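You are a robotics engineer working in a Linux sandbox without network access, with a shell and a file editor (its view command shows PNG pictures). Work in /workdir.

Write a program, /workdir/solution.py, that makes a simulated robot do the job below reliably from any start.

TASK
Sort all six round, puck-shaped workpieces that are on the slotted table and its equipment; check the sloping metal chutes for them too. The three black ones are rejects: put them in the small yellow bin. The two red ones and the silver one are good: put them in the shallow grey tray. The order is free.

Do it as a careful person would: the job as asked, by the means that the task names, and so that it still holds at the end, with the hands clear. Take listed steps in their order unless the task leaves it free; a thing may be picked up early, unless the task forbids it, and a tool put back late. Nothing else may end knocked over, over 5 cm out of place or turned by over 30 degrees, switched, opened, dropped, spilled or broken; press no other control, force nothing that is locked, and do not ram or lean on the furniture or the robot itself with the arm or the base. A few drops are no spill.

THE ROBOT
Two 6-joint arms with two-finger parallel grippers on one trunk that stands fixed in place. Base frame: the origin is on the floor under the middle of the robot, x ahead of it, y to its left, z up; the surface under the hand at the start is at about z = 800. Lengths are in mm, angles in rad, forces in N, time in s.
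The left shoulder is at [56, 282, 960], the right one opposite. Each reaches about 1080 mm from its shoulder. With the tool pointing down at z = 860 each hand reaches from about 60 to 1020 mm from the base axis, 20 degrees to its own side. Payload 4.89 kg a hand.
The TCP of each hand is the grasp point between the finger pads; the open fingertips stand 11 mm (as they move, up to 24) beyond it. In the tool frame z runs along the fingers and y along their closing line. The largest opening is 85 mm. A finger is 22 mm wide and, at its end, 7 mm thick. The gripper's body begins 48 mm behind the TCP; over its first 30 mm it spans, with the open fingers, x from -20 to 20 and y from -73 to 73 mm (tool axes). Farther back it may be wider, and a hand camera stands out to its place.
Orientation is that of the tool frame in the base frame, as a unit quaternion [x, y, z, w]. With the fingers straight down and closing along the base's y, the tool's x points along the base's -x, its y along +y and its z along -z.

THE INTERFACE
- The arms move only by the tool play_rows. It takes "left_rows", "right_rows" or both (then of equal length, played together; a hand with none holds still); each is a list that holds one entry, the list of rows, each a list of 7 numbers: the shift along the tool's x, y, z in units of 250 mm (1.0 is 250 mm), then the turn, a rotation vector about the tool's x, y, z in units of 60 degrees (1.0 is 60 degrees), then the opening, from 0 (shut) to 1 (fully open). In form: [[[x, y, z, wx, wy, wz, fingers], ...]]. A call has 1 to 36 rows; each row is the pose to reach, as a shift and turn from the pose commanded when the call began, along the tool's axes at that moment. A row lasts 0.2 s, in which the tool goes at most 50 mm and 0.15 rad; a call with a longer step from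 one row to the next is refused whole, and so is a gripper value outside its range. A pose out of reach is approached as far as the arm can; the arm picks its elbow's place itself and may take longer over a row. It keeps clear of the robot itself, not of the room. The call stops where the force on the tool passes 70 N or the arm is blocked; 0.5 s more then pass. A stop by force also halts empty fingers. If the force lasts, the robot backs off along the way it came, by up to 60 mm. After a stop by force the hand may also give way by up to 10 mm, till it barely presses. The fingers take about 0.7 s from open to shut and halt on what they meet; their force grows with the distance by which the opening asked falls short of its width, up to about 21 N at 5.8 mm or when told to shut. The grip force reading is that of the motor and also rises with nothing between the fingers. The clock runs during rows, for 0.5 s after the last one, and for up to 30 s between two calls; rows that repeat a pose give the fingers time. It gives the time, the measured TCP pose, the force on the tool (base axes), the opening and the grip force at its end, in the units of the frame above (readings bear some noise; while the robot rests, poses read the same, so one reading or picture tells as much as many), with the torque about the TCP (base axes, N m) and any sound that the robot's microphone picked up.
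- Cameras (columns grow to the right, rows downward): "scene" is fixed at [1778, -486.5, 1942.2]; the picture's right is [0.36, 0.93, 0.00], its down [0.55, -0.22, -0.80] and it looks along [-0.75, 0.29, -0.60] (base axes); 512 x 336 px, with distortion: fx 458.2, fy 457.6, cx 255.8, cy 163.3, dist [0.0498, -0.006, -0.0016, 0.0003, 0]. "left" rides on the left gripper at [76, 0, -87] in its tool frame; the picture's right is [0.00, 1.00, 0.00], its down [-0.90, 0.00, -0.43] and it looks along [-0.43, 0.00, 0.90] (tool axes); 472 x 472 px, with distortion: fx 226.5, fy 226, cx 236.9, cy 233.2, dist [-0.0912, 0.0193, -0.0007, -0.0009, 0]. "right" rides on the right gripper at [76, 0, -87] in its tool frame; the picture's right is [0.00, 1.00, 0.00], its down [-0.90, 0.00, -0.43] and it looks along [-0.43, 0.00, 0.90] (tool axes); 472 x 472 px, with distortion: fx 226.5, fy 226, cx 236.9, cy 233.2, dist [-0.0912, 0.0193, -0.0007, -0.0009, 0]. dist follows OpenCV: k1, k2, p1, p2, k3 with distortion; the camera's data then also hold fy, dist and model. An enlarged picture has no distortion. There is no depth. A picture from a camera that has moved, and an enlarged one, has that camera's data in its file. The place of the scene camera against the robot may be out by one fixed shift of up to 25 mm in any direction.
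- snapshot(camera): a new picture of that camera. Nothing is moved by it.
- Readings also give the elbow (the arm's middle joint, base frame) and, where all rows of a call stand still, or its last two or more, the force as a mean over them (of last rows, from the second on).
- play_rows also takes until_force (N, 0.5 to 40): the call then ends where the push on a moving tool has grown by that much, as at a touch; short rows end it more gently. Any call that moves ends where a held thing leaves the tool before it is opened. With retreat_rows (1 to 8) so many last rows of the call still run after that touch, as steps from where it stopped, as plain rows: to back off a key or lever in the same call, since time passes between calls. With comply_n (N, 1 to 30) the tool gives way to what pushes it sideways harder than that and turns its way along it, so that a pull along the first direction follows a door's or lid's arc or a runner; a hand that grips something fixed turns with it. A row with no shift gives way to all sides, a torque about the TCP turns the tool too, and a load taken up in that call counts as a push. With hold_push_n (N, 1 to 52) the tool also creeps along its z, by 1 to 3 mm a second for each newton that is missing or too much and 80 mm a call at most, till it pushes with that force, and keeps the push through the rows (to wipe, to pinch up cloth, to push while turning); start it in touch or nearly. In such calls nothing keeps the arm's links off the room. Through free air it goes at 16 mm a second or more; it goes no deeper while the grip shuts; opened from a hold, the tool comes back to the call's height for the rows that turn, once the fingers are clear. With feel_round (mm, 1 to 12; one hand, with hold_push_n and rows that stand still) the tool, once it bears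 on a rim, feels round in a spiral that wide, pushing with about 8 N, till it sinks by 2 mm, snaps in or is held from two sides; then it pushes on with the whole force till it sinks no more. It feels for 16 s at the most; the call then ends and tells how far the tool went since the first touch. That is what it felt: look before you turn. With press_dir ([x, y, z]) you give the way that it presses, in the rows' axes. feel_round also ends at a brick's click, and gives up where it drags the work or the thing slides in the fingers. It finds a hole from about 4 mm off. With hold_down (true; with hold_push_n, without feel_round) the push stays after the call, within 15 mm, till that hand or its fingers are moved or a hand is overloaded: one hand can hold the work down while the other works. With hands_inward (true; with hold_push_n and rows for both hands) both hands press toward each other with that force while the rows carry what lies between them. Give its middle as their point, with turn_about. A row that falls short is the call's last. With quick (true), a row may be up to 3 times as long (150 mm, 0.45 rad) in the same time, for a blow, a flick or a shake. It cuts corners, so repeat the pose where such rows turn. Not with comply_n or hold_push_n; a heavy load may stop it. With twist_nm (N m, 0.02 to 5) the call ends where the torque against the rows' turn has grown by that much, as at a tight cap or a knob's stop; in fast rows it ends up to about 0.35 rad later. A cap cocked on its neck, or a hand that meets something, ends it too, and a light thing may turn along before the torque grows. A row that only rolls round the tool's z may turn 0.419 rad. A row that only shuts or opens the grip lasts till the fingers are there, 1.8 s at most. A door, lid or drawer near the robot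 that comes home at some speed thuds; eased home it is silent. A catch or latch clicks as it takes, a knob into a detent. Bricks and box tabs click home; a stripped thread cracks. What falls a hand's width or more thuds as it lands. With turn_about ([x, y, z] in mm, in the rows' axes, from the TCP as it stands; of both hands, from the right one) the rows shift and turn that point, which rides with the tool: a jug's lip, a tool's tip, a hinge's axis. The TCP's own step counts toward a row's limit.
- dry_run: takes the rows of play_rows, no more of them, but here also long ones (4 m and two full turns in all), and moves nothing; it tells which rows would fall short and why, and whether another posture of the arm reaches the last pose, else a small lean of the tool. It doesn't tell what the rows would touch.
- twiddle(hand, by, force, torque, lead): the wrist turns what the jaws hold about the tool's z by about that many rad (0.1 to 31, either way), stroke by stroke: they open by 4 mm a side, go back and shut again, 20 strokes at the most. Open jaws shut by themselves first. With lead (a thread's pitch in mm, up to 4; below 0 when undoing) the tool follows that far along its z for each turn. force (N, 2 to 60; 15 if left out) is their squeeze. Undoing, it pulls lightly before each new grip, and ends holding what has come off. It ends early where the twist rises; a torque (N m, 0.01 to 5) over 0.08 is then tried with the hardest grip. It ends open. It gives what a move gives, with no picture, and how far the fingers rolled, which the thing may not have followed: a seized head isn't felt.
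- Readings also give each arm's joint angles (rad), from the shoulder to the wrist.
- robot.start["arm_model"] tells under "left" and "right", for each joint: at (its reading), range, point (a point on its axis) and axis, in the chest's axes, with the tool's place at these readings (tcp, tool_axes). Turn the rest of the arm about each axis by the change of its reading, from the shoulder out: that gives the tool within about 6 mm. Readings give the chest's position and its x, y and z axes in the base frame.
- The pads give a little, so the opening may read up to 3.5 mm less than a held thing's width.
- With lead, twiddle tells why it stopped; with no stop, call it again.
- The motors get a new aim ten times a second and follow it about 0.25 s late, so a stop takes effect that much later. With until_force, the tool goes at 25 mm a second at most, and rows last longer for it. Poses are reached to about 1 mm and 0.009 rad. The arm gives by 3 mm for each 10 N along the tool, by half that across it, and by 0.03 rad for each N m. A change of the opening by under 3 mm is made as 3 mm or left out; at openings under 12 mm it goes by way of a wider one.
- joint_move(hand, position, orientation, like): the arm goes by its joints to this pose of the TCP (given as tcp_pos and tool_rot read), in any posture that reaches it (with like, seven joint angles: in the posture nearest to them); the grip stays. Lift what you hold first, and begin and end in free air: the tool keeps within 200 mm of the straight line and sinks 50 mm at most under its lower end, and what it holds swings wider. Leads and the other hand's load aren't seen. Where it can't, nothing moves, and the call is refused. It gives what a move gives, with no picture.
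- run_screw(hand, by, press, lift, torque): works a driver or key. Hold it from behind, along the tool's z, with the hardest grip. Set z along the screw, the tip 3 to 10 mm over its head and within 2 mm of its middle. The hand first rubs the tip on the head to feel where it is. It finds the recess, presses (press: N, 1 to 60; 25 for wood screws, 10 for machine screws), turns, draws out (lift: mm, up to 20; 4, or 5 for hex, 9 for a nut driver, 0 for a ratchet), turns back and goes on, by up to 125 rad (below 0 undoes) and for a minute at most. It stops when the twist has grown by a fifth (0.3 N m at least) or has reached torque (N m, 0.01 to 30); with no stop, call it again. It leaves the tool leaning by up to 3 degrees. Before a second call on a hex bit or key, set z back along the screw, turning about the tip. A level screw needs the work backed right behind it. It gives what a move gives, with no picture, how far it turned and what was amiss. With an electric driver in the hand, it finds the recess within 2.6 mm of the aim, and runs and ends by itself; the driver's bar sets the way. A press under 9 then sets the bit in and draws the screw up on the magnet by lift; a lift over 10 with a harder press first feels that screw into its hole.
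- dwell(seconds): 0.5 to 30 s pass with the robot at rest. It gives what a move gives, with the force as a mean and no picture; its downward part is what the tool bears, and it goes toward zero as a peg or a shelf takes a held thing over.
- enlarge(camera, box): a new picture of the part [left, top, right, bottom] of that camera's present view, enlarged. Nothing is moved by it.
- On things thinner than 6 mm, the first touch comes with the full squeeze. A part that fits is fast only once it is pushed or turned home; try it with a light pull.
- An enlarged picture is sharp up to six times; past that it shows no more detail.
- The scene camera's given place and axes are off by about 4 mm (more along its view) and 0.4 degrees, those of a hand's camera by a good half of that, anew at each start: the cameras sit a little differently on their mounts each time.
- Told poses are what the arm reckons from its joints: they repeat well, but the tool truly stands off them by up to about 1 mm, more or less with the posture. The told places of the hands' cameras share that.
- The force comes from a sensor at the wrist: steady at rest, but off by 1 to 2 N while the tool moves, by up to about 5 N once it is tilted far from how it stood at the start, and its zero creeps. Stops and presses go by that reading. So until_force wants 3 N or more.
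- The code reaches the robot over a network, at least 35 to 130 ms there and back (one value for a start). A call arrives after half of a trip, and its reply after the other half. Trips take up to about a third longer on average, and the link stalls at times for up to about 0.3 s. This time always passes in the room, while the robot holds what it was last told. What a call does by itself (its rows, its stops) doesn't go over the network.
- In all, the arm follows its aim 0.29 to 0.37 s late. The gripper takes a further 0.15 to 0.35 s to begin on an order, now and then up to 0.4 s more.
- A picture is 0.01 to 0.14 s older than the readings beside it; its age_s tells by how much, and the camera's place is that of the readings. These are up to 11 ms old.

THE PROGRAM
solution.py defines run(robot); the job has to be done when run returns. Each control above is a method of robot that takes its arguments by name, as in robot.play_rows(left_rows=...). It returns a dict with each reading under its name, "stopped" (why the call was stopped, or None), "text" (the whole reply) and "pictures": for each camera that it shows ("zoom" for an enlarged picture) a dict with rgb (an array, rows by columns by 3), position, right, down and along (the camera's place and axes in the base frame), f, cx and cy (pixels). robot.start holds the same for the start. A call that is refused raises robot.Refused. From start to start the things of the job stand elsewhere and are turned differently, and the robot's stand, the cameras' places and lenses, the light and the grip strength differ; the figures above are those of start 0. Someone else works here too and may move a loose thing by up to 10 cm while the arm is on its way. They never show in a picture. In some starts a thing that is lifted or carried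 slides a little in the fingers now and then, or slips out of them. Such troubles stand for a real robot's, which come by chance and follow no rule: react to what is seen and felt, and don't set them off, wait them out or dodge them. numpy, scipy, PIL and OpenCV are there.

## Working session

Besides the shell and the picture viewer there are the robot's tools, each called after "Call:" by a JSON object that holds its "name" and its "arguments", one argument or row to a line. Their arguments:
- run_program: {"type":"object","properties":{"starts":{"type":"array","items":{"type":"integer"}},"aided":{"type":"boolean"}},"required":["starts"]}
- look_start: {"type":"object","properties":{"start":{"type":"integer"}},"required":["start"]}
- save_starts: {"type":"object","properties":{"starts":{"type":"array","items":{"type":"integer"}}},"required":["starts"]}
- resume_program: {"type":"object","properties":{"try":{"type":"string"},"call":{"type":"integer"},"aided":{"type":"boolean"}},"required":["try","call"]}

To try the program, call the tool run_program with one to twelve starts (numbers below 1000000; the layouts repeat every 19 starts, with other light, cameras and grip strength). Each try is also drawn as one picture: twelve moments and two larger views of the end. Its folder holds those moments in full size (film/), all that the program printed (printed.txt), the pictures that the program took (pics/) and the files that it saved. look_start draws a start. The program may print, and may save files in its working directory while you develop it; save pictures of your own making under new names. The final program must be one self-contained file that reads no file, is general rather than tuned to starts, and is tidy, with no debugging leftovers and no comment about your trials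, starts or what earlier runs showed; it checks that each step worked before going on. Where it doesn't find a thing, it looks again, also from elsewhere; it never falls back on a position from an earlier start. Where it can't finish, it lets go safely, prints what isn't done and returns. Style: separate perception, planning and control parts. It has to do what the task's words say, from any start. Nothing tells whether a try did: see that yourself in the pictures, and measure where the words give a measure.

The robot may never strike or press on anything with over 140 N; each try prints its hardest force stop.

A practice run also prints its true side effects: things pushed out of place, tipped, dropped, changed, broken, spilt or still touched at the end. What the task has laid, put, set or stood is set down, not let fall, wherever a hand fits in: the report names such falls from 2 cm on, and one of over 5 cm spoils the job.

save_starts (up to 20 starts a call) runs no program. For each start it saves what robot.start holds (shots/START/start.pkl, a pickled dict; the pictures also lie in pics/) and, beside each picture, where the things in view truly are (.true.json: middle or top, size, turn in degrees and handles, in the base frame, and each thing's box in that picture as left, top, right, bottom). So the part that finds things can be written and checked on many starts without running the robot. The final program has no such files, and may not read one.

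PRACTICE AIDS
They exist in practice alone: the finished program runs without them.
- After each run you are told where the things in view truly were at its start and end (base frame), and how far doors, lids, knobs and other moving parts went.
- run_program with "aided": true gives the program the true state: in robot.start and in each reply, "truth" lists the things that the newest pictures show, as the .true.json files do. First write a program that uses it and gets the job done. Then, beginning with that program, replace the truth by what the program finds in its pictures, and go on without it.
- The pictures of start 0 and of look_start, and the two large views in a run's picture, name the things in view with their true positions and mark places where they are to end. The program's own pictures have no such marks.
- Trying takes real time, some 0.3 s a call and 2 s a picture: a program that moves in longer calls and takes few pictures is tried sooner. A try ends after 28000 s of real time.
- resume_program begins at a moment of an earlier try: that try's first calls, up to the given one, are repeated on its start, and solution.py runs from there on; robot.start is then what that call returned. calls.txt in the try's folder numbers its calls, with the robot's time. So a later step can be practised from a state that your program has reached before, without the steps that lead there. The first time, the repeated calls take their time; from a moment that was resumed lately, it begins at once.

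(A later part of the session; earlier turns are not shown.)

View /workdir/dev/v1.png

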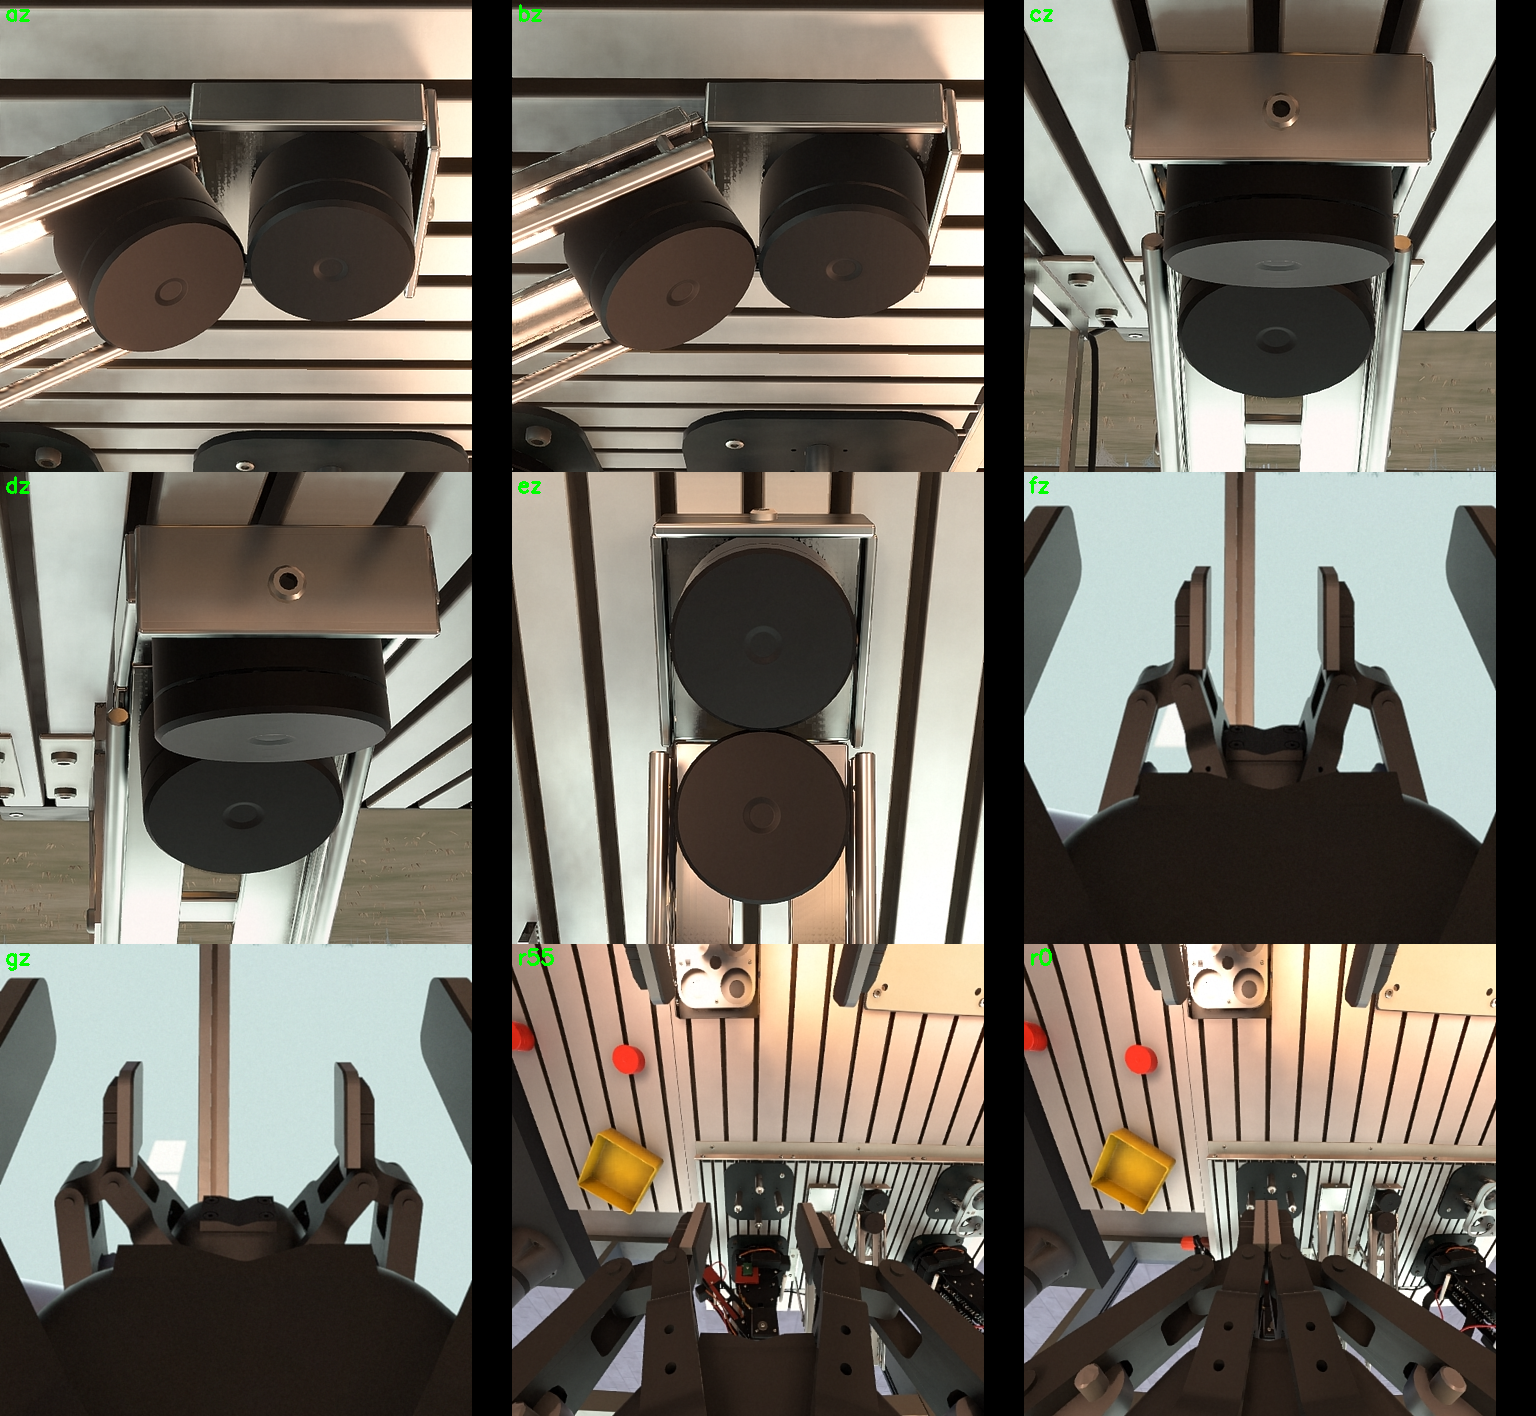

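```bash
cd /workdir; cat > dev/tri.py <<'E'
import pickle,numpy as np
pics=pickle.load(open('runs/003_start0/pics.pkl','rb'))
def ray(n,u,v):
    p=pics[n]; d=p['along']+p['right']*(u-p['cx'])/p['f']+p['down']*(v-p['cy'])/p['f']
    return p['position'],d/np.linalg.norm(d)
def tri(name,**k):
    A=np.zeros((3,3));b=np.zeros(3);rs=[]
    for n,(u,v) in k.items():
        o,d=ray(n,u,v);M=np.eye(3)-np.outer(d,d);A+=M;b+=M@o;rs.append((o,M))
    X=np.linalg.solve(A,b);print(name,X.round(1),[round(float(np.linalg.norm(M@(X-o))),1) for o,M in rs])
tri('endwall top -x',az=(437,148),ez=(142,58),dz=(137,162),cz=(108,160))
tri('endwall top +x',az=(412,297),ez=(363,58),dz=(440,162),cz=(407,161))
tri('endwall bottom -x',az=(432,90),dz=(137,55),cz=(110,54))
tri('side top far',az=(191,127),ez=(153,273))
tri('side top near',az=(425,127),ez=(144,66),dz=(130,128))
tri('rail end -x',az=(193,147),ez=(148,280),dz=(118,245),cz=(128,243))
tri('rail end +x',ez=(355,281),cz=(378,243))
tri('flat top',az=(331,269),ez=(251,173),dz=(270,267),cz=(252,265))
tri('tilt top',az=(170,292),ez=(250,343),dz=(242,344),cz=(251,339))
# fingers: intersect with plane y=-100+11 (near face)
def onplane(n,u,v,y):
    o,d=ray(n,u,v);t=(y-o[1])/d[1];return (o+t*d-np.array([600,-100,1100])).round(1)
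print('fz')
for uv in [(1194,567),(1207,567),(1191,582),(1177,590),(1175,660),(1150,668),(1135,690),(1103,800),(1203,668)]:
    print(uv,onplane('fz',uv[0]-1024,uv[1]-472,-89))
print('gz')
for uv in [(121,1062),(133,1062),(119,1078),(104,1085),(103,1160),(75,1168),(56,1195),(56,1270),(130,1168)]:
    print(uv,onplane('gz',uv[0],uv[1]-944,-89))
E
python3 dev/tri.py
```

```text
endwall top -x [ 799.8 -207.1  842.7] [4.4, 2.0, 1.8, 1.0]
endwall top +x [ 848.  -206.6  842.9] [4.5, 2.4, 1.9, 0.8]
endwall bottom -x [ 799.3 -205.7  824.7] [3.6, 2.5, 1.2]
side top far [ 799.4 -261.7  832.5] [2.2, 2.2]
side top near [ 799.1 -209.5  836. ] [3.8, 2.5, 1.9]
rail end -x [ 798.8 -259.9  843.6] [4.0, 1.6, 1.8, 0.9]
rail end +x [ 850.6 -261.3  843.9] [0.3, 0.3]
flat top [ 823.8 -229.3  854.7] [3.9, 2.0, 1.8, 0.6]
tilt top [ 824.  -267.6  861.7] [3.8, 1.5, 2.0, 0.6]
fz
(1194, 567) [-27.5  11.  -25. ]
(1207, 567) [-22.2  11.  -25. ]
(1191, 582) [-28.6  11.  -19. ]
(1177, 590) [-34.2  11.  -15.8]
(1175, 660) [-34.7  11.   12.1]
(1150, 668) [-44.8  11.   15.4]
(1135, 690) [-50.7  11.   24.2]
(1103, 800) [-62.9  11.   67.6]
(1203, 668) [-23.5  11.   15.2]
gz
(121, 1062) [-46.6  11.  -15.7]
(133, 1062) [-41.8  11.  -15.7]
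(119, 1078) [-47.4  11.   -9.3]
(104, 1085) [-53.4  11.   -6.4]
(103, 1160) [-53.4  11.   23.4]
(75, 1168) [-64.6  11.   26.7]
(56, 1195) [-72.1  11.   37.4]
(56, 1270) [-71.7  11.   66.9]
(130, 1168) [-42.5  11.   26.5]
```

```bash
cd /workdir; cat > dev/aided.py <<'E'
import numpy as np, pickle, cv2
from scipy.spatial.transform import Rotation as Rot
DOWN=np.diag([-1.0,1.0,-1.0])
def tool(yaw=0.0,tilt=0.0):
    return Rot.from_euler('x',tilt).as_matrix()@Rot.from_euler('z',yaw).as_matrix()@DOWN
def tip(w): return float(np.interp(w,[0,20,40,46,60,85],[24,23.4,21.2,20.3,17.7,11]))
class Arm:
    def __init__(s,robot,side):
        s.r=robot; s.side=side; s.upd(robot.start); s.open=85.0
    def upd(s,rep):
        s.rep=rep
        s.p=np.array(rep[s.side+'_tcp_pos'],float); s.R=Rot.from_quat(rep[s.side+'_tool_rot']).as_matrix()
        s.w=rep[s.side+'_grip_width']
    def move(s,p,R=None,op=None,step=45,**kw):
        R=s.R if R is None else R
        if op is not None: s.open=op
        d=s.R.T@(np.array(p,float)-s.p); w=Rot.from_matrix(s.R.T@R).as_rotvec()
        n=int(max(1,np.ceil(np.linalg.norm(d)/step),np.ceil(np.linalg.norm(w)/0.14)))
        n=min(n,36)
        rows=[[*(d*k/n/250),*(w*k/n/(np.pi/3)),s.open/85] for k in range(1,n+1)]
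        rows=[[float(v) for v in r] for r in rows]
        rep=s.r.play_rows(**{s.side+'_rows':[rows]},**kw); s.upd(rep)
        extra=[l for l in rep['text'].split('\n') if not l.startswith(('left','right','chest','t:'))]
        print(s.side,'->',np.round(p,1),'at',s.p,'w',s.w,'F',rep[s.side+'_ft_force'],'t',rep['t'],extra)
        return rep
    def grip(s,op):
        s.open=op
        rep=s.r.play_rows(**{s.side+'_rows':[[[0,0,0,0,0,0,op/85]]]}); s.upd(rep)
        print(s.side,'grip',op,s.w,rep[s.side+'_gripper_force'],'F',rep[s.side+'_ft_force'],'t',rep['t'])
def box_for(pic,P,half):
    d=np.array(P,float)-pic['position']
    x,y,z=d@pic['right'],d@pic['down'],d@pic['along']
    x/=z;y/=z;r2=x*x+y*y;k=1-0.0912*r2+0.0193*r2*r2
    u=pic['cx']+pic['f']*x*k; v=pic['cy']+pic['f']*y*k
    h=half*pic['f']/z
    return [int(max(0,u-h)),int(max(0,v-h)),int(min(471,u+h)),int(min(471,v+h))]
def things(rep):
    t=rep['truth']
    return t['things'] if isinstance(t,dict) else t
def run(robot):
    L=Arm(robot,'left'); R=Arm(robot,'right')
    log=[]
    try: job(robot,L,R,log)
    finally: pickle.dump(log,open('log.pkl','wb'))
def job(robot,L,R,log):
    last={}
    def snap(tag,A,box=None):
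        rep=robot.snapshot(camera=A.side) if box is None else robot.enlarge(camera=A.side,box=box)
        pic=list(rep['pictures'].values())[0]
        log.append(dict(tag=tag,pic=pic,truth=things(rep),p=A.p.copy(),R=A.R.copy(),w=A.w,side=A.side,zoom=box is not None))
        for t in things(rep):
            if 'tray' in t['name']: last[t['name'].split()[0]]=t
        print('   snap',tag,[(t['name'][:6],t.get('centre',t.get('top')),t.get('tilt')) for t in things(rep) if 'work' in t['name'] or 'tray' in t['name']])
        return pic,things(rep)
    def pucks(tr): return [t for t in tr if 'workpiece' in t['name']]
    def inside(t,c):
        if c is None: return False
        d=np.array(t['centre'][:2])-np.array(c.get('centre',c.get('top'))[:2]); a=np.radians(c['yaw'])
        return abs(d@[np.cos(a),np.sin(a)])<c['size'][0]/2 and abs(d@[-np.sin(a),np.cos(a)])<c['size'][1]/2
    def park(A): A.move([380,420 if A is L else -230,1120],tool(0),op=85)
    L.move([400,300,1100],tool(0)); R.move([400,-80,1100],tool(0))
    _,t1=snap('survey',L); snap('surveyz',L,[0,0,260,260]); snap('surveyz',L,[212,0,472,260])
    _,t2=snap('survey',R); snap('surveyz',R,[0,0,260,260]); snap('surveyz',R,[212,0,472,260])
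    R.move([780,-150,1080],tool(0)); _,t3=snap('chutes',R); snap('chutesz',R,[60,60,360,360])
    P={}
    for t in pucks(t1+t2+t3): P[tuple(t['centre'])]=t
    P=sorted(P.values(),key=lambda t:('black' not in t['name'],t['centre'][0]<700,-t['centre'][1]))
    count={'yellow':0,'grey':0}
    cur=None
    for t in P:
        black='black' in t['name']; A=R if black else L
        if A is not cur: park(L if black else R); cur=A
        name=t['name']; c=np.array(t['centre'],float)
        for attempt in range(3):
            def near(tr,c):
                k=[q for q in pucks(tr) if q['name']==name and not inside(q,last.get('yellow' if black else 'grey'))]
                return min(k,key=lambda q:np.linalg.norm(np.array(q['centre'])-c)) if k else None
            A.move([*A.p[:2],max(A.p[2],960)],op=85)
            A.move([c[0]+30,c[1],c[2]+150],tool(0))
            pic,tr=snap('hover',A); snap('hoverz',A,box_for(pic,c,60))
            q=near(tr,c)
            if q is None: print('LOST'); break
            c=np.array(q['centre'],float); tl=np.radians(q['tilt'])
            if c[0]>700 and c[2]>835:
                Rg=tool(-np.pi/2) if tl<0.2 else tool(0,-tl); depth=14 if tl<0.2 else 13
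            else:
                best=None
                for yaw in np.radians(np.arange(-90,91,10)):
                    e=np.array([-np.sin(yaw),np.cos(yaw)]); cl=30
                    for sg in (1,-1):
                        f=c[:2]+sg*36*e
                        for o in tr:
                            if o is q or 'size' not in o: continue
                            d=f-np.array(o.get('centre',o.get('top'))[:2]); a=np.radians(o['yaw'])
                            if 'workpiece' in o['name']: dd=np.linalg.norm(d)-20
                            else: dd=max(abs(d@[np.cos(a),np.sin(a)])-o['size'][0]/2,abs(d@[-np.sin(a),np.cos(a)])-o['size'][1]/2)-5
                            cl=min(cl,dd)
                    sc=cl-abs(yaw)
                    if best is None or sc>best[0]: best=(sc,yaw)
                Rg=tool(best[1]); depth=q['size'][2]-6
            n=-Rg[:,2]; top=c+n*q['size'][2]/2
            G=top+n*(tip(40)-depth)
            A.move(G+n*50,Rg,op=60)
            pic,tr=snap('close',A); snap('closez',A,box_for(pic,top,45))
            q=near(tr,c)
            if q is None or np.linalg.norm(np.array(q['centre'])-c)>4: print('MOVED'); continue
            A.move(G,Rg,step=10,until_force=8)
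            A.grip(0)
            zc=848+q['size'][2]-depth+tip(40)
            if c[0]>700:
                A.move(G+n*22,Rg,step=10)
                snap('lifted',A)
                A.move([c[0],c[1]+150,zc+5],tool(0),step=30)
                snap('lane',A)
                A.move([620,c[1]+170,zc],tool(0),step=30)
            else:
                A.move([*G[:2],zc],Rg,step=15)
                snap('lifted',A)
            if A.w<15: print('SLIP'); continue
            key='yellow' if black else 'grey'
            def spot():
                b=last[key]; bc=np.array(b.get('centre',b.get('top'))[:2]); a=np.radians(b['yaw'])
                u=np.array([np.cos(a),np.sin(a)]); v=np.array([-u[1],u[0]])
                if black: uu,vv,cl=[(-14,-24,u),(-14,24,u),(28,0,v)][count[key]]
                else: uu,vv,cl=[(-55,0,v),(0,0,v),(55,0,v)][count[key]]
                yaw=np.arctan2(-cl[0],cl[1]); yaw=(yaw+np.pi/2)%np.pi-np.pi/2
                return bc,bc+uu*u+vv*v,tool(yaw)
            bc,xy,Rp=spot()
            A.move([*(bc-76*Rp[:2,0]),zc],Rp,step=30)
            snap('dest',A)
            if A.w<15: print('SLIP'); continue
            bc,xy,Rp=spot()
            A.move([*xy,zc],Rp,step=30)
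            snap('above',A)
            if A.w<15: print('SLIP'); continue
            bc,xy2,Rp=spot()
            if np.linalg.norm(xy2-xy)>3: print('DEST MOVED'); xy=xy2; A.move([*xy,zc],Rp,step=30)
            zf=803+q['size'][2]-depth+tip(40)
            A.move([*xy,zf+8],Rp,step=10,until_force=6)
            A.move([*xy,zf-8],Rp,step=2,until_force=4)
            print('   touch: floor at',A.p[2]-(zf-803))
            A.grip(47)
            A.move([*xy,zc],Rp,step=15)
            count[key]+=1
            A.move([*(bc-60*Rp[:2,0]),980],Rp,op=85)
            snap('placed',A)
            break
    park(cur)
E
cp dev/aided.py solution.py
```

```text
(no output)
```

Call:
{"name": "run_program", "arguments": {
  "starts": [0],
  "aided": true
}}

```text
start 0: the program ran to its end; ended at 185 s after 159 calls; force stops 0; side effects: none; picture: runs/004_start0/film.png
truly, at the start (base frame, mm): black workpiece middle [229.0, 204.0, 811.0], turned -54.0 degrees; yellow reject tray middle [361.0, -191.0, 820.0], turned -126.0 degrees; black workpiece middle [822.0, -230.0, 843.0], turned -90.0 degrees; black workpiece middle [822.0, -273.0, 852.0], turned -90.0 degrees; red workpiece middle [236.0, 34.0, 812.0], turned 94.0 degrees; grey stock tray top [340.0, 374.0, 803.0], turned -90.0 degrees; red workpiece middle [412.0, -6.0, 812.0], turned 51.0 degrees; silver workpiece middle [295.0, 222.0, 812.0], turned 176.0 degrees; near arm forearm middle [558.0, -387.0, 950.0], turned to 48.0 degrees (shut -30.0, open 60.0); near arm upper link middle [615.0, -397.0, 957.0], turned to 0.0 degrees (shut -12.0, open 40.0); steel pallet two middle [550.0, 358.0, 810.0], turned -90.0 degrees; near arm wrist middle [488.0, -387.0, 866.0], turned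 to 2.0 degrees (shut -60.0, open 70.0); near arm turret middle [626.0, -383.0, 871.0], turned to 0.0 degrees (shut -110.0, open 12.0); steel pallet three middle [550.0, 110.0, 810.0], turned -90.0 degrees; near arm right jaw middle [450.0, -369.0, 818.0], slid to -0.0 (shut -4.0, open 17.0); near arm left jaw middle [450.0, -405.0, 818.0], slid to -0.0 (shut -4.0, open 17.0)
truly, at the end (base frame, mm): black workpiece middle [345.0, -214.0, 815.0], turned -9.0 degrees; yellow reject tray middle [361.0, -191.0, 820.0], turned -125.0 degrees; black workpiece middle [389.0, -194.0, 815.0], turned -35.0 degrees; black workpiece middle [352.0, -166.0, 815.0], turned -126.0 degrees; red workpiece middle [341.0, 374.0, 816.0], turned 4.0 degrees; grey stock tray top [340.0, 374.0, 803.0], turned -90.0 degrees; red workpiece middle [340.0, 319.0, 816.0], turned -39.0 degrees; silver workpiece middle [340.0, 429.0, 816.0], turned 169.0 degrees; near arm forearm middle [558.0, -387.0, 950.0], turned to 48.0 degrees (shut -30.0, open 60.0); near arm wrist middle [488.0, -387.0, 866.0], turned to 2.0 degrees (shut -60.0, open 70.0); grey stock tray middle [340.0, 374.0, 811.0], turned -90.0 degrees; near arm upper link middle [615.0, -397.0, 957.0], turned to 0.0 degrees (shut -12.0, open 40.0); near arm right jaw middle [450.0, -369.0, 818.0], slid to -0.0 (shut -4.0, open 17.0); near arm left jaw middle [450.0, -405.0, 818.0], slid to -0.0 (shut -4.0, open 17.0); steel pallet two middle [550.0, 358.0, 810.0], turned -90.0 degrees; near arm turret middle [626.0, -383.0, 871.0], turned to 0.0 degrees (shut -110.0, open 12.0)
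truly, parts that move: near arm forearm turns from -30 (shut) to 60 (open) degrees: 48 at the start, 48 to 48 on the way, 48 at the end; near arm upper link turns from -12 (shut) to 40 (open) degrees: 0 at the start, 0 to 0 on the way, 0 at the end; near arm wrist turns from -60 (shut) to 70 (open) degrees: 2 at the start, 2 to 2 on the way, 2 at the end; near arm turret turns from -110 (shut) to 12 (open) degrees: 0 at the start, 0 to 0 on the way, 0 at the end; near arm right jaw slides from -4 (shut) to 17 (open) mm: -0 at the start, -0 to -0 on the way, -0 at the end; near arm left jaw slides from -4 (shut) to 17 (open) mm: -0 at the start, -0 to -0 on the way, -0 at the end; far arm upper link turns from -12 (shut) to 40 (open) degrees: 0 at the start, 0 to 0 on the way, 0 at the end; far arm turret turns from -40 (shut) to 110 (open) degrees: -0 at the start, -0 to -0 on the way, -0 at the end
t [412.1  -5.8 826.9] w 60.4 F [-0.2, 0.1, 0.3] t 166.2 []
left grip 0 39.6 20.6 F [0.3, 0.1, 0.1] t 168.4
left -> [412.   -6.  875.2] at [411.7  -5.7 874.7] w 39.6 F [-0.2, -0.5, -0.6] t 169.9 []
   snap lifted [('black ', [345.0, -214.0, 815.0], 0), ('yellow', [361.0, -191.0, 820.0], 0), ('black ', [389.0, -194.0, 815.0], 0), ('black ', [352.0, -166.0, 815.0], 0), ('red wo', [341.0, 374.0, 816.0], 0), ('grey s', [340.0, 374.0, 803.0], None), ('red wo', [412.0, -6.0, 860.0], 0), ('silver', [340.0, 429.0, 816.0], 0), ('grey s', [340.0, 374.0, 811.0], 0)]
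left -> [340.  298.  875.2] at [340.5 297.6 875.6] w 39.6 F [0.2, 0.1, -0.3] t 173.2 []
   snap dest [('black ', [345.0, -214.0, 815.0], 0), ('yellow', [361.0, -191.0, 820.0], 0), ('black ', [389.0, -194.0, 815.0], 0), ('black ', [352.0, -166.0, 815.0], 0), ('red wo', [341.0, 374.0, 816.0], 0), ('grey s', [340.0, 374.0, 803.0], None), ('red wo', [341.0, 298.0, 861.0], 0), ('silver', [340.0, 429.0, 816.0], 0), ('grey s', [340.0, 374.0, 811.0], 0)]
left -> [340.  319.  875.2] at [339.8 319.1 875.5] w 39.6 F [0.2, 0.1, -0.7] t 174.2 []
   snap above [('black ', [345.0, -214.0, 815.0], 0), ('yellow', [361.0, -191.0, 820.0], 0), ('black ', [389.0, -194.0, 815.0], 0), ('black ', [352.0, -166.0, 815.0], 0), ('red wo', [341.0, 374.0, 816.0], 0), ('grey s', [340.0, 374.0, 803.0], None), ('red wo', [340.0, 319.0, 861.0], 0), ('silver', [340.0, 429.0, 816.0], 0), ('grey s', [340.0, 374.0, 811.0], 0)]
left -> [340.  319.  838.2] at [339.9 319.3 838.3] w 39.6 F [-0.1, -0.1, 0.0] t 176.5 []
left -> [340.  319.  822.2] at [340.2 318.6 831.1] w 39.6 F [0.1, 0.0, 0.5] t 178.3 ["stopped in row 6 (left hand): the force on the tool changed by as much as was asked; the commanded pose now lies on the row's line, as far along as the tool got"]
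   touch: floor at 803.9
left grip 47 46.9 0.0 F [0.1, 0.3, 0.4] t 179.7
left -> [340.  319.  875.2] at [339.9 319.1 875.3] w 46.9 F [0.3, 0.2, -0.4] t 181.0 []
left -> [340. 314. 980.] at [339.9 313.8 980.2] w 85.1 F [0.0, 0.1, 0.0] t 182.3 []
   snap placed [('black ', [345.0, -214.0, 815.0], 0), ('yellow', [361.0, -191.0, 820.0], 0), ('black ', [389.0, -194.0, 815.0], 0), ('black ', [352.0, -166.0, 815.0], 0), ('red wo', [341.0, 374.0, 816.0], 0), ('grey s', [340.0, 374.0, 803.0], None), ('red wo', [340.0, 319.0, 816.0], 0), ('silver', [340.0, 429.0, 816.0], 0), ('grey s', [340.0, 374.0, 811.0], 0)]
left -> [ 380  420 1120] at [ 381.   420.1 1119.5] w 85.1 F [0.2, -0.2, 0.1] t 185.5 []
```

```bash
cd /workdir; sed -n 1,62p runs/004_start0/printed.txt | cut -c1-330; grep -n "touch\|SLIP\|MOVED\|LOST" runs/004_start0/printed.txt; du -sh runs/004_start0; df -h /workdir | tail -1
cat > dev/showl.py <<'E'
import pickle,sys,numpy as np,cv2
log=pickle.load(open(sys.argv[1]+'/log.pkl','rb'))
a,b=int(sys.argv[2]),int(sys.argv[3])
ims=[]
for i,e in list(enumerate(log))[a:b]:
    im=np.zeros((472,472,3),np.uint8); x=e['pic']['rgb']; im[:x.shape[0],:x.shape[1]]=x[:472,:472]
    cv2.putText(im,f"{i} {e['tag']}",(5,20),0,0.7,(0,255,0),2); ims.append(cv2.resize(im,(380,380),interpolation=cv2.INTER_AREA))
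while len(ims)%4: ims.append(np.zeros_like(ims[0]))
cv2.imwrite('dev/v1.png',np.vstack([np.hstack(ims[i:i+4]) for i in range(0,len(ims),4)])[...,::-1])
E
python3 dev/showl.py runs/004_start0 0 16
```

```text
left -> [ 400  300 1100] at [ 399.6  300.4 1099.4] w 85.1 F [-0.1, -0.1, 0.0] t 2.0 []
right -> [ 400  -80 1100] at [ 399.6  -80.  1100.1] w 85.1 F [0.9, 0.3, -0.5] t 3.5 []
   snap survey [('black ', [229.0, 204.0, 811.0], 0), ('yellow', [361.0, -191.0, 820.0], 0), ('black ', [822.0, -230.0, 843.0], 0), ('black ', [822.0, -273.0, 852.0], 30), ('red wo', [236.0, 34.0, 812.0], 0), ('grey s', [340.0, 374.0, 803.0], None), ('red wo', [412.0, -6.0, 812.0], 0), ('silver', [295.0, 222.0, 812.0], 0), ('gre
   snap surveyz [('black ', [229.0, 204.0, 811.0], 0), ('yellow', [361.0, -191.0, 820.0], 0), ('black ', [822.0, -230.0, 843.0], 0), ('black ', [822.0, -273.0, 852.0], 30), ('red wo', [236.0, 34.0, 812.0], 0), ('grey s', [340.0, 374.0, 803.0], None), ('red wo', [412.0, -6.0, 812.0], 0), ('silver', [295.0, 222.0, 812.0], 0), ('gr
   snap surveyz [('black ', [229.0, 204.0, 811.0], 0), ('yellow', [361.0, -191.0, 820.0], 0), ('black ', [822.0, -230.0, 843.0], 0), ('black ', [822.0, -273.0, 852.0], 30), ('red wo', [236.0, 34.0, 812.0], 0), ('grey s', [340.0, 374.0, 803.0], None), ('red wo', [412.0, -6.0, 812.0], 0), ('silver', [295.0, 222.0, 812.0], 0), ('gr
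   snap survey [('black ', [229.0, 204.0, 811.0], 0), ('yellow', [361.0, -191.0, 820.0], 0), ('black ', [822.0, -230.0, 843.0], 0), ('black ', [822.0, -273.0, 852.0], 30), ('red wo', [236.0, 34.0, 812.0], 0), ('grey s', [340.0, 374.0, 803.0], None), ('red wo', [412.0, -6.0, 812.0], 0), ('silver', [295.0, 222.0, 812.0], 0), ('gre
   snap surveyz [('black ', [229.0, 204.0, 811.0], 0), ('yellow', [361.0, -191.0, 820.0], 0), ('black ', [822.0, -230.0, 843.0], 0), ('black ', [822.0, -273.0, 852.0], 30), ('red wo', [236.0, 34.0, 812.0], 0), ('grey s', [340.0, 374.0, 803.0], None), ('red wo', [412.0, -6.0, 812.0], 0), ('silver', [295.0, 222.0, 812.0], 0), ('gr
   snap surveyz [('black ', [229.0, 204.0, 811.0], 0), ('yellow', [361.0, -191.0, 820.0], 0), ('black ', [822.0, -230.0, 843.0], 0), ('black ', [822.0, -273.0, 852.0], 30), ('red wo', [236.0, 34.0, 812.0], 0), ('grey s', [340.0, 374.0, 803.0], None), ('red wo', [412.0, -6.0, 812.0], 0), ('silver', [295.0, 222.0, 812.0], 0), ('gr
right -> [ 780 -150 1080] at [ 779.6 -150.3 1078.6] w 85.1 F [0.2, 0.6, -1.0] t 6.5 []
   snap chutes [('black ', [229.0, 204.0, 811.0], 0), ('yellow', [361.0, -191.0, 820.0], 0), ('black ', [822.0, -230.0, 843.0], 0), ('black ', [822.0, -273.0, 852.0], 30), ('red wo', [236.0, 34.0, 812.0], 0), ('grey s', [340.0, 374.0, 803.0], None), ('red wo', [412.0, -6.0, 812.0], 0), ('silver', [295.0, 222.0, 812.0], 0), ('gre
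   snap chutesz [('black ', [229.0, 204.0, 811.0], 0), ('yellow', [361.0, -191.0, 820.0], 0), ('black ', [822.0, -230.0, 843.0], 0), ('black ', [822.0, -273.0, 852.0], 30), ('red wo', [236.0, 34.0, 812.0], 0), ('grey s', [340.0, 374.0, 803.0], None), ('red wo', [412.0, -6.0, 812.0], 0), ('silver', [295.0, 222.0, 812.0], 0), ('gr
left -> [ 380  420 1120] at [ 379.9  419.3 1120.8] w 85.1 F [0.0, 0.2, -0.3] t 8.0 []
right -> [ 779.6 -150.3 1078.6] at [ 779.7 -150.1 1078.6] w 85.1 F [-0.1, 0.2, -0.9] t 8.9 []
right -> [ 852. -230.  993.] at [ 852.2 -229.6  992.8] w 85.1 F [-0.2, 0.7, -0.6] t 10.4 []
   snap hover [('black ', [229.0, 204.0, 811.0], 0), ('yellow', [361.0, -191.0, 820.0], 0), ('black ', [822.0, -230.0, 843.0], 0), ('black ', [822.0, -273.0, 852.0], 30), ('red wo', [236.0, 34.0, 812.0], 0), ('grey s', [340.0, 374.0, 803.0], None), ('red wo', [412.0, -6.0, 812.0], 0), ('silver', [295.0, 222.0, 812.0], 0), ('grey
   snap hoverz [('black ', [229.0, 204.0, 811.0], 0), ('yellow', [361.0, -191.0, 820.0], 0), ('black ', [822.0, -230.0, 843.0], 0), ('black ', [822.0, -273.0, 852.0], 30), ('red wo', [236.0, 34.0, 812.0], 0), ('grey s', [340.0, 374.0, 803.0], None), ('red wo', [412.0, -6.0, 812.0], 0), ('silver', [295.0, 222.0, 812.0], 0), ('gre
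right -> [ 822.  -230.   911.2] at [ 822.3 -230.3  911.4] w 60.1 F [-0.5, -0.1, -0.7] t 13.7 []
   snap close [('black ', [229.0, 204.0, 811.0], 0), ('yellow', [361.0, -191.0, 820.0], 0), ('black ', [822.0, -230.0, 843.0], 0), ('black ', [822.0, -273.0, 852.0], 30), ('red wo', [236.0, 34.0, 812.0], 0), ('grey s', [340.0, 374.0, 803.0], None), ('red wo', [412.0, -6.0, 812.0], 0), ('silver', [295.0, 222.0, 812.0], 0), ('grey
   snap closez [('black ', [229.0, 204.0, 811.0], 0), ('yellow', [361.0, -191.0, 820.0], 0), ('black ', [822.0, -230.0, 843.0], 0), ('black ', [822.0, -273.0, 852.0], 30), ('red wo', [236.0, 34.0, 812.0], 0), ('grey s', [340.0, 374.0, 803.0], None), ('red wo', [412.0, -6.0, 812.0], 0), ('silver', [295.0, 222.0, 812.0], 0), ('gre
right -> [ 822.  -230.   861.2] at [ 822.1 -229.9  861.2] w 60.1 F [-0.1, 0.2, -0.2] t 16.6 []
right grip 0 39.9 20.3 F [0.2, 0.1, -0.1] t 18.6
right -> [ 822.  -230.   883.2] at [ 822.1 -230.   883.2] w 39.9 F [0.1, -0.2, -1.5] t 19.9 []
   snap lifted [('black ', [229.0, 204.0, 811.0], 0), ('yellow', [361.0, -191.0, 820.0], 0), ('black ', [822.0, -230.0, 865.0], 0), ('black ', [822.0, -273.0, 852.0], 30), ('red wo', [236.0, 34.0, 812.0], 0), ('grey s', [340.0, 374.0, 803.0], None), ('red wo', [412.0, -6.0, 812.0], 0), ('silver', [295.0, 222.0, 812.0], 0), ('gre
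right -> [822.  -80.  882.2] at [821.3 -79.9 882.2] w 39.9 F [-0.2, 0.5, -0.7] t 23.2 []
   snap lane [('black ', [229.0, 204.0, 811.0], 0), ('yellow', [361.0, -191.0, 820.0], 0), ('black ', [822.0, -80.0, 864.0], 0), ('black ', [822.0, -273.0, 852.0], 30), ('red wo', [236.0, 34.0, 812.0], 0), ('grey s', [340.0, 374.0, 803.0], None), ('red wo', [412.0, -6.0, 812.0], 0), ('silver', [295.0, 222.0, 812.0], 0), ('grey s
right -> [620.  -60.  877.2] at [620.2 -60.3 876.9] w 24.8 F [0.9, 0.1, -1.1] t 25.4 ['stopped in row 7 (right hand): the held thing left the tool; the commanded pose is now the measured one']
right -> [ 422.5 -235.7  877.2] at [ 422.6 -235.4  877.2] w 0.0 F [0.3, 0.5, -0.2] t 27.9 []
   snap dest [('black ', [229.0, 204.0, 811.0], 0), ('yellow', [361.0, -191.0, 820.0], 0), ('black ', [644.0, -54.0, 811.0], 0), ('black ', [822.0, -273.0, 852.0], 30), ('red wo', [236.0, 34.0, 812.0], 0), ('grey s', [340.0, 374.0, 803.0], None), ('red wo', [412.0, -6.0, 812.0], 0), ('silver', [295.0, 222.0, 812.0], 0), ('grey s
SLIP
right -> [ 422.6 -235.4  960. ] at [ 422.5 -235.3  959.7] w 85.1 F [0.2, -0.1, -1.1] t 29.8 []
right -> [ 852. -230.  993.] at [ 852.  -230.7  992.8] w 85.1 F [-0.4, 0.2, -0.9] t 32.5 []
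   snap hover [('black ', [229.0, 204.0, 811.0], 0), ('yellow', [361.0, -191.0, 820.0], 0), ('black ', [644.0, -54.0, 811.0], 0), ('black ', [822.0, -273.0, 852.0], 30), ('red wo', [236.0, 34.0, 812.0], 0), ('grey s', [340.0, 374.0, 803.0], None), ('red wo', [412.0, -6.0, 812.0], 0), ('silver', [295.0, 222.0, 812.0], 0), ('grey 
   snap hoverz [('black ', [229.0, 204.0, 811.0], 0), ('yellow', [361.0, -191.0, 820.0], 0), ('black ', [644.0, -54.0, 811.0], 0), ('black ', [822.0, -273.0, 852.0], 30), ('red wo', [236.0, 34.0, 812.0], 0), ('grey s', [340.0, 374.0, 803.0], None), ('red wo', [412.0, -6.0, 812.0], 0), ('silver', [295.0, 222.0, 812.0], 0), ('grey
right -> [ 822.  -238.4  911.9] at [ 823.4 -238.3  911.9] w 60.1 F [1.9, 1.3, -1.8] t 34.2 []
   snap close [('black ', [229.0, 204.0, 811.0], 0), ('yellow', [361.0, -191.0, 820.0], 0), ('black ', [644.0, -54.0, 811.0], 0), ('black ', [822.0, -273.0, 852.0], 30), ('red wo', [236.0, 34.0, 812.0], 0), ('grey s', [340.0, 374.0, 803.0], None), ('red wo', [412.0, -6.0, 812.0], 0), ('silver', [295.0, 222.0, 812.0], 0), ('grey 
   snap closez [('black ', [229.0, 204.0, 811.0], 0), ('yellow', [361.0, -191.0, 820.0], 0), ('black ', [644.0, -54.0, 811.0], 0), ('black ', [822.0, -273.0, 852.0], 30), ('red wo', [236.0, 34.0, 812.0], 0), ('grey s', [340.0, 374.0, 803.0], None), ('red wo', [412.0, -6.0, 812.0], 0), ('silver', [295.0, 222.0, 812.0], 0), ('grey
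right -> [ 822.  -263.4  868.6] at [ 820.8 -263.7  869. ] w 60.1 F [1.5, 0.6, -0.8] t 37.0 []
right grip 0 39.9 20.9 F [1.4, 0.7, -0.7] t 39.2
right -> [ 822.  -252.4  887.7] at [ 822.1 -252.6  887. ] w 39.9 F [1.8, 0.7, -1.7] t 40.5 []
   snap lifted [('black ', [229.0, 204.0, 811.0], 0), ('yellow', [361.0, -191.0, 820.0], 0), ('black ', [644.0, -54.0, 811.0], 0), ('black ', [823.0, -262.0, 870.0], 30), ('red wo', [236.0, 34.0, 812.0], 0), ('grey s', [340.0, 374.0, 803.0], None), ('red wo', [412.0, -6.0, 812.0], 0), ('silver', [295.0, 222.0, 812.0], 0), ('grey
right -> [ 822.  -123.   883.2] at [ 822.  -122.6  884. ] w 39.9 F [0.8, -0.6, -1.8] t 42.3 []
   snap lane [('black ', [229.0, 204.0, 811.0], 0), ('yellow', [361.0, -191.0, 820.0], 0), ('black ', [644.0, -54.0, 811.0], 0), ('black ', [823.0, -122.0, 864.0], 1), ('red wo', [236.0, 34.0, 812.0], 0), ('grey s', [340.0, 374.0, 803.0], None), ('red wo', [412.0, -6.0, 812.0], 0), ('silver', [295.0, 222.0, 812.0], 0), ('grey s'
right -> [ 620.  -103.   878.2] at [ 619.6 -103.9  877.4] w 39.9 F [0.2, 0.3, -1.6] t 44.5 []
right -> [ 422.5 -235.7  878.2] at [ 422.8 -235.   877.7] w 39.9 F [0.1, 0.0, -1.4] t 46.8 []
   snap dest [('black ', [229.0, 204.0, 811.0], 0), ('yellow', [361.0, -191.0, 820.0], 0), ('black ', [644.0, -54.0, 811.0], 0), ('black ', [424.0, -236.0, 858.0], 0), ('red wo', [236.0, 34.0, 812.0], 0), ('grey s', [340.0, 374.0, 803.0], None), ('red wo', [412.0, -6.0, 812.0], 0), ('silver', [295.0, 222.0, 812.0], 0), ('grey s'
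right -> [ 349.8 -165.6  878.2] at [ 349.6 -165.9  879.3] w 39.9 F [0.1, 0.2, -0.9] t 48.4 []
   snap above [('black ', [229.0, 204.0, 811.0], 0), ('yellow', [361.0, -191.0, 820.0], 0), ('black ', [644.0, -54.0, 811.0], 0), ('black ', [351.0, -166.0, 859.0], 1), ('red wo', [236.0, 34.0, 812.0], 0), ('grey s', [340.0, 374.0, 803.0], None), ('red wo', [412.0, -6.0, 812.0], 0), ('silver', [295.0, 222.0, 812.0], 0), ('grey s
right -> [ 349.8 -165.6  841.2] at [ 350.3 -165.8  841.3] w 39.9 F [0.6, 0.3, -0.1] t 50.7 []
right -> [ 349.8 -165.6  825.2] at [ 350.6 -165.8  835.2] w 39.9 F [1.5, 0.6, -0.1] t 52.4 ["stopped in row 5 (right hand): the force on the tool changed by as much as was asked; the commanded pose now lies on the row's line, as far along as the tool got"]
   touch: floor at 805.0
right grip 47 46.9 0.1 F [0.9, 0.0, -0.4] t 54.3
right -> [ 349.8 -165.6  878.2] at [ 349.1 -165.7  878.4] w 46.9 F [0.6, 0.0, -0.9] t 55.6 []
right -> [ 409.5 -226.3  980. ] at [ 410.1 -226.3  980.1] w 85.1 F [-0.5, 0.0, -1.1] t 56.9 []
   snap placed [('black ', [229.0, 204.0, 811.0], 0), ('yellow', [361.0, -191.0, 820.0], 0), ('black ', [644.0, -54.0, 811.0], 0), ('black ', [352.0, -166.0, 815.0], 0), ('red wo', [236.0, 34.0, 812.0], 0), ('grey s', [340.0, 374.0, 803.0], None), ('red wo', [412.0, -6.0, 812.0], 0), ('silver', [295.0, 222.0, 812.0], 0), ('grey 
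right -> [ 410.1 -226.3  980.1] at [ 410.1 -226.3  979.8] w 85.1 F [-0.4, 0.2, -1.2] t 57.9 []
right -> [ 852. -273. 1002.] at [ 851.6 -271.3 1003.8] w 85.1 F [0.4, 0.0, -1.0] t 60.6 []
   snap hover [('black ', [229.0, 204.0, 811.0], 0), ('yellow', [361.0, -191.0, 820.0], 0), ('black ', [644.0, -54.0, 811.0], 0), ('black ', [352.0, -166.0, 815.0], 0), ('red wo', [236.0, 34.0, 812.0], 0), ('grey s', [340.0, 374.0, 803.0], None), ('red wo', [412.0, -6.0, 812.0], 0), ('silver', [295.0, 222.0, 812.0], 0), ('grey s
   snap hoverz [('black ', [229.0, 204.0, 811.0], 0), ('yellow', [361.0, -191.0, 820.0], 0), ('black ', [644.0, -54.0, 811.0], 0), ('black ', [352.0, -166.0, 815.0], 0), ('red wo', [236.0, 34.0, 812.0], 0), ('grey s', [340.0, 374.0, 803.0], None), ('red wo', [412.0, -6.0, 812.0], 0), ('silver', [295.0, 222.0, 812.0], 0), ('grey 
right -> [644.  -54.  877.2] at [644.1 -52.9 878.3] w 60.4 F [0.3, 0.0, 0.1] t 63.1 []
   snap close [('black ', [229.0, 204.0, 811.0], 0), ('yellow', [361.0, -191.0, 820.0], 0), ('black ', [644.0, -54.0, 811.0], 0), ('black ', [352.0, -166.0, 815.0], 0), ('red wo', [236.0, 34.0, 812.0], 0), ('grey s', [340.0, 374.0, 803.0], None), ('red wo', [412.0, -6.0, 812.0], 0), ('silver', [295.0, 222.0, 812.0], 0), ('grey s
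   snap closez [('black ', [229.0, 204.0, 811.0], 0), ('yellow', [361.0, -191.0, 820.0], 0), ('black ', [644.0, -54.0, 811.0], 0), ('black ', [352.0, -166.0, 815.0], 0), ('red wo', [236.0, 34.0, 812.0], 0), ('grey s', [340.0, 374.0, 803.0], None), ('red wo', [412.0, -6.0, 812.0], 0), ('silver', [295.0, 222.0, 812.0], 0), ('grey 
right -> [644.  -54.  827.2] at [644.2 -54.3 827.1] w 60.4 F [0.3, 0.8, -0.7] t 66.0 []
29:SLIP
50:   touch: floor at 805.0
72:   touch: floor at 803.9
94:   touch: floor at 803.5
117:   touch: floor at 804.4
139:   touch: floor at 803.4
161:   touch: floor at 803.9
66M	runs/004_start0
/dev/vda        252G  1.5G   80G   2% /
```

View /workdir/dev/v1.png

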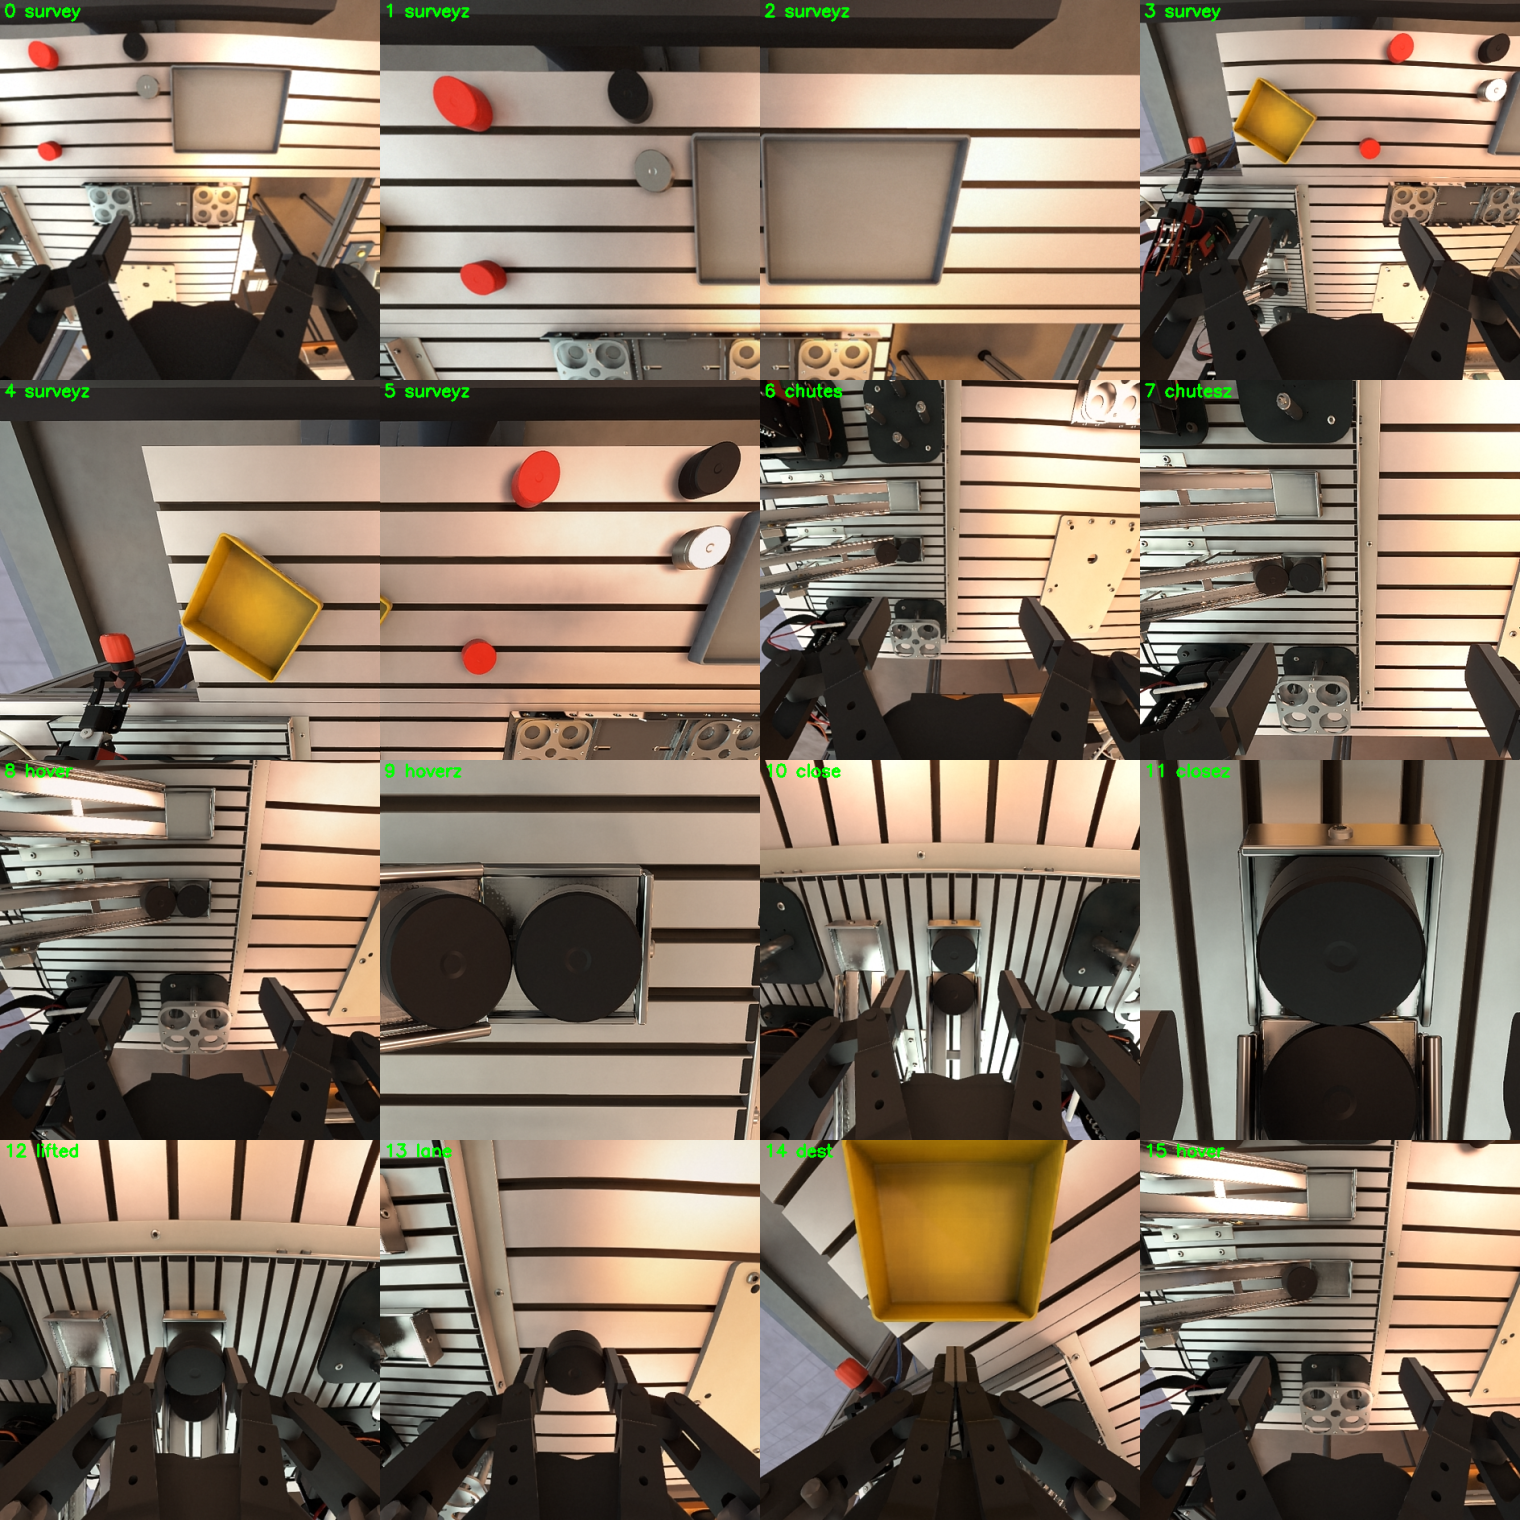

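```bash
cd /workdir; python3 - <<'E'
s=open('dev/aided.py').read()
s=s.replace("""        print('   snap',tag,[(t['name'][:6],t.get('centre',t.get('top')),t.get('tilt')) for t in things(rep) if 'work' in t['name'] or 'tray' in t['name']])
""","""        now={(t['name'][:6],tuple(t.get('centre',t.get('top'))[:3]),t.get('tilt'),t.get('yaw') if 'tray' in t['name'] else None) for t in things(rep) if 'work' in t['name'] or 'tray' in t['name']}
        print('   snap',len(log)-1,tag,sorted(now-seen,key=str)); seen.update(now)
""").replace("    last={}\n","    last={}; seen=set()\n")
s=s.replace("""            if A.w<15: print('SLIP'); continue
""","""            if A.w<30 or slipped(A): c=np.array([*A.slip[:2],811.]); continue
""")
s=s.replace("""        extra=[""","""        if rep['stopped'] and 'left the tool' in rep['stopped']: s.slip=s.p.copy(); s.gone=True
        extra=[""")
s=s.replace("s.open=85.0\n","s.open=85.0; s.gone=False; s.slip=s.p\n")
s=s.replace("def things(rep):","def slipped(A):\n    g=A.gone; A.gone=False\n    return g\ndef things(rep):")
s=s.replace("            A.grip(0)\n","            A.grip(0); A.gone=False; A.slip=A.p.copy()\n")
s=s.replace("for attempt in range(3)","for attempt in range(5)")
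open('dev/aided.py','w').write(s)
E
cp dev/aided.py solution.py
```

```text
(no output)
```

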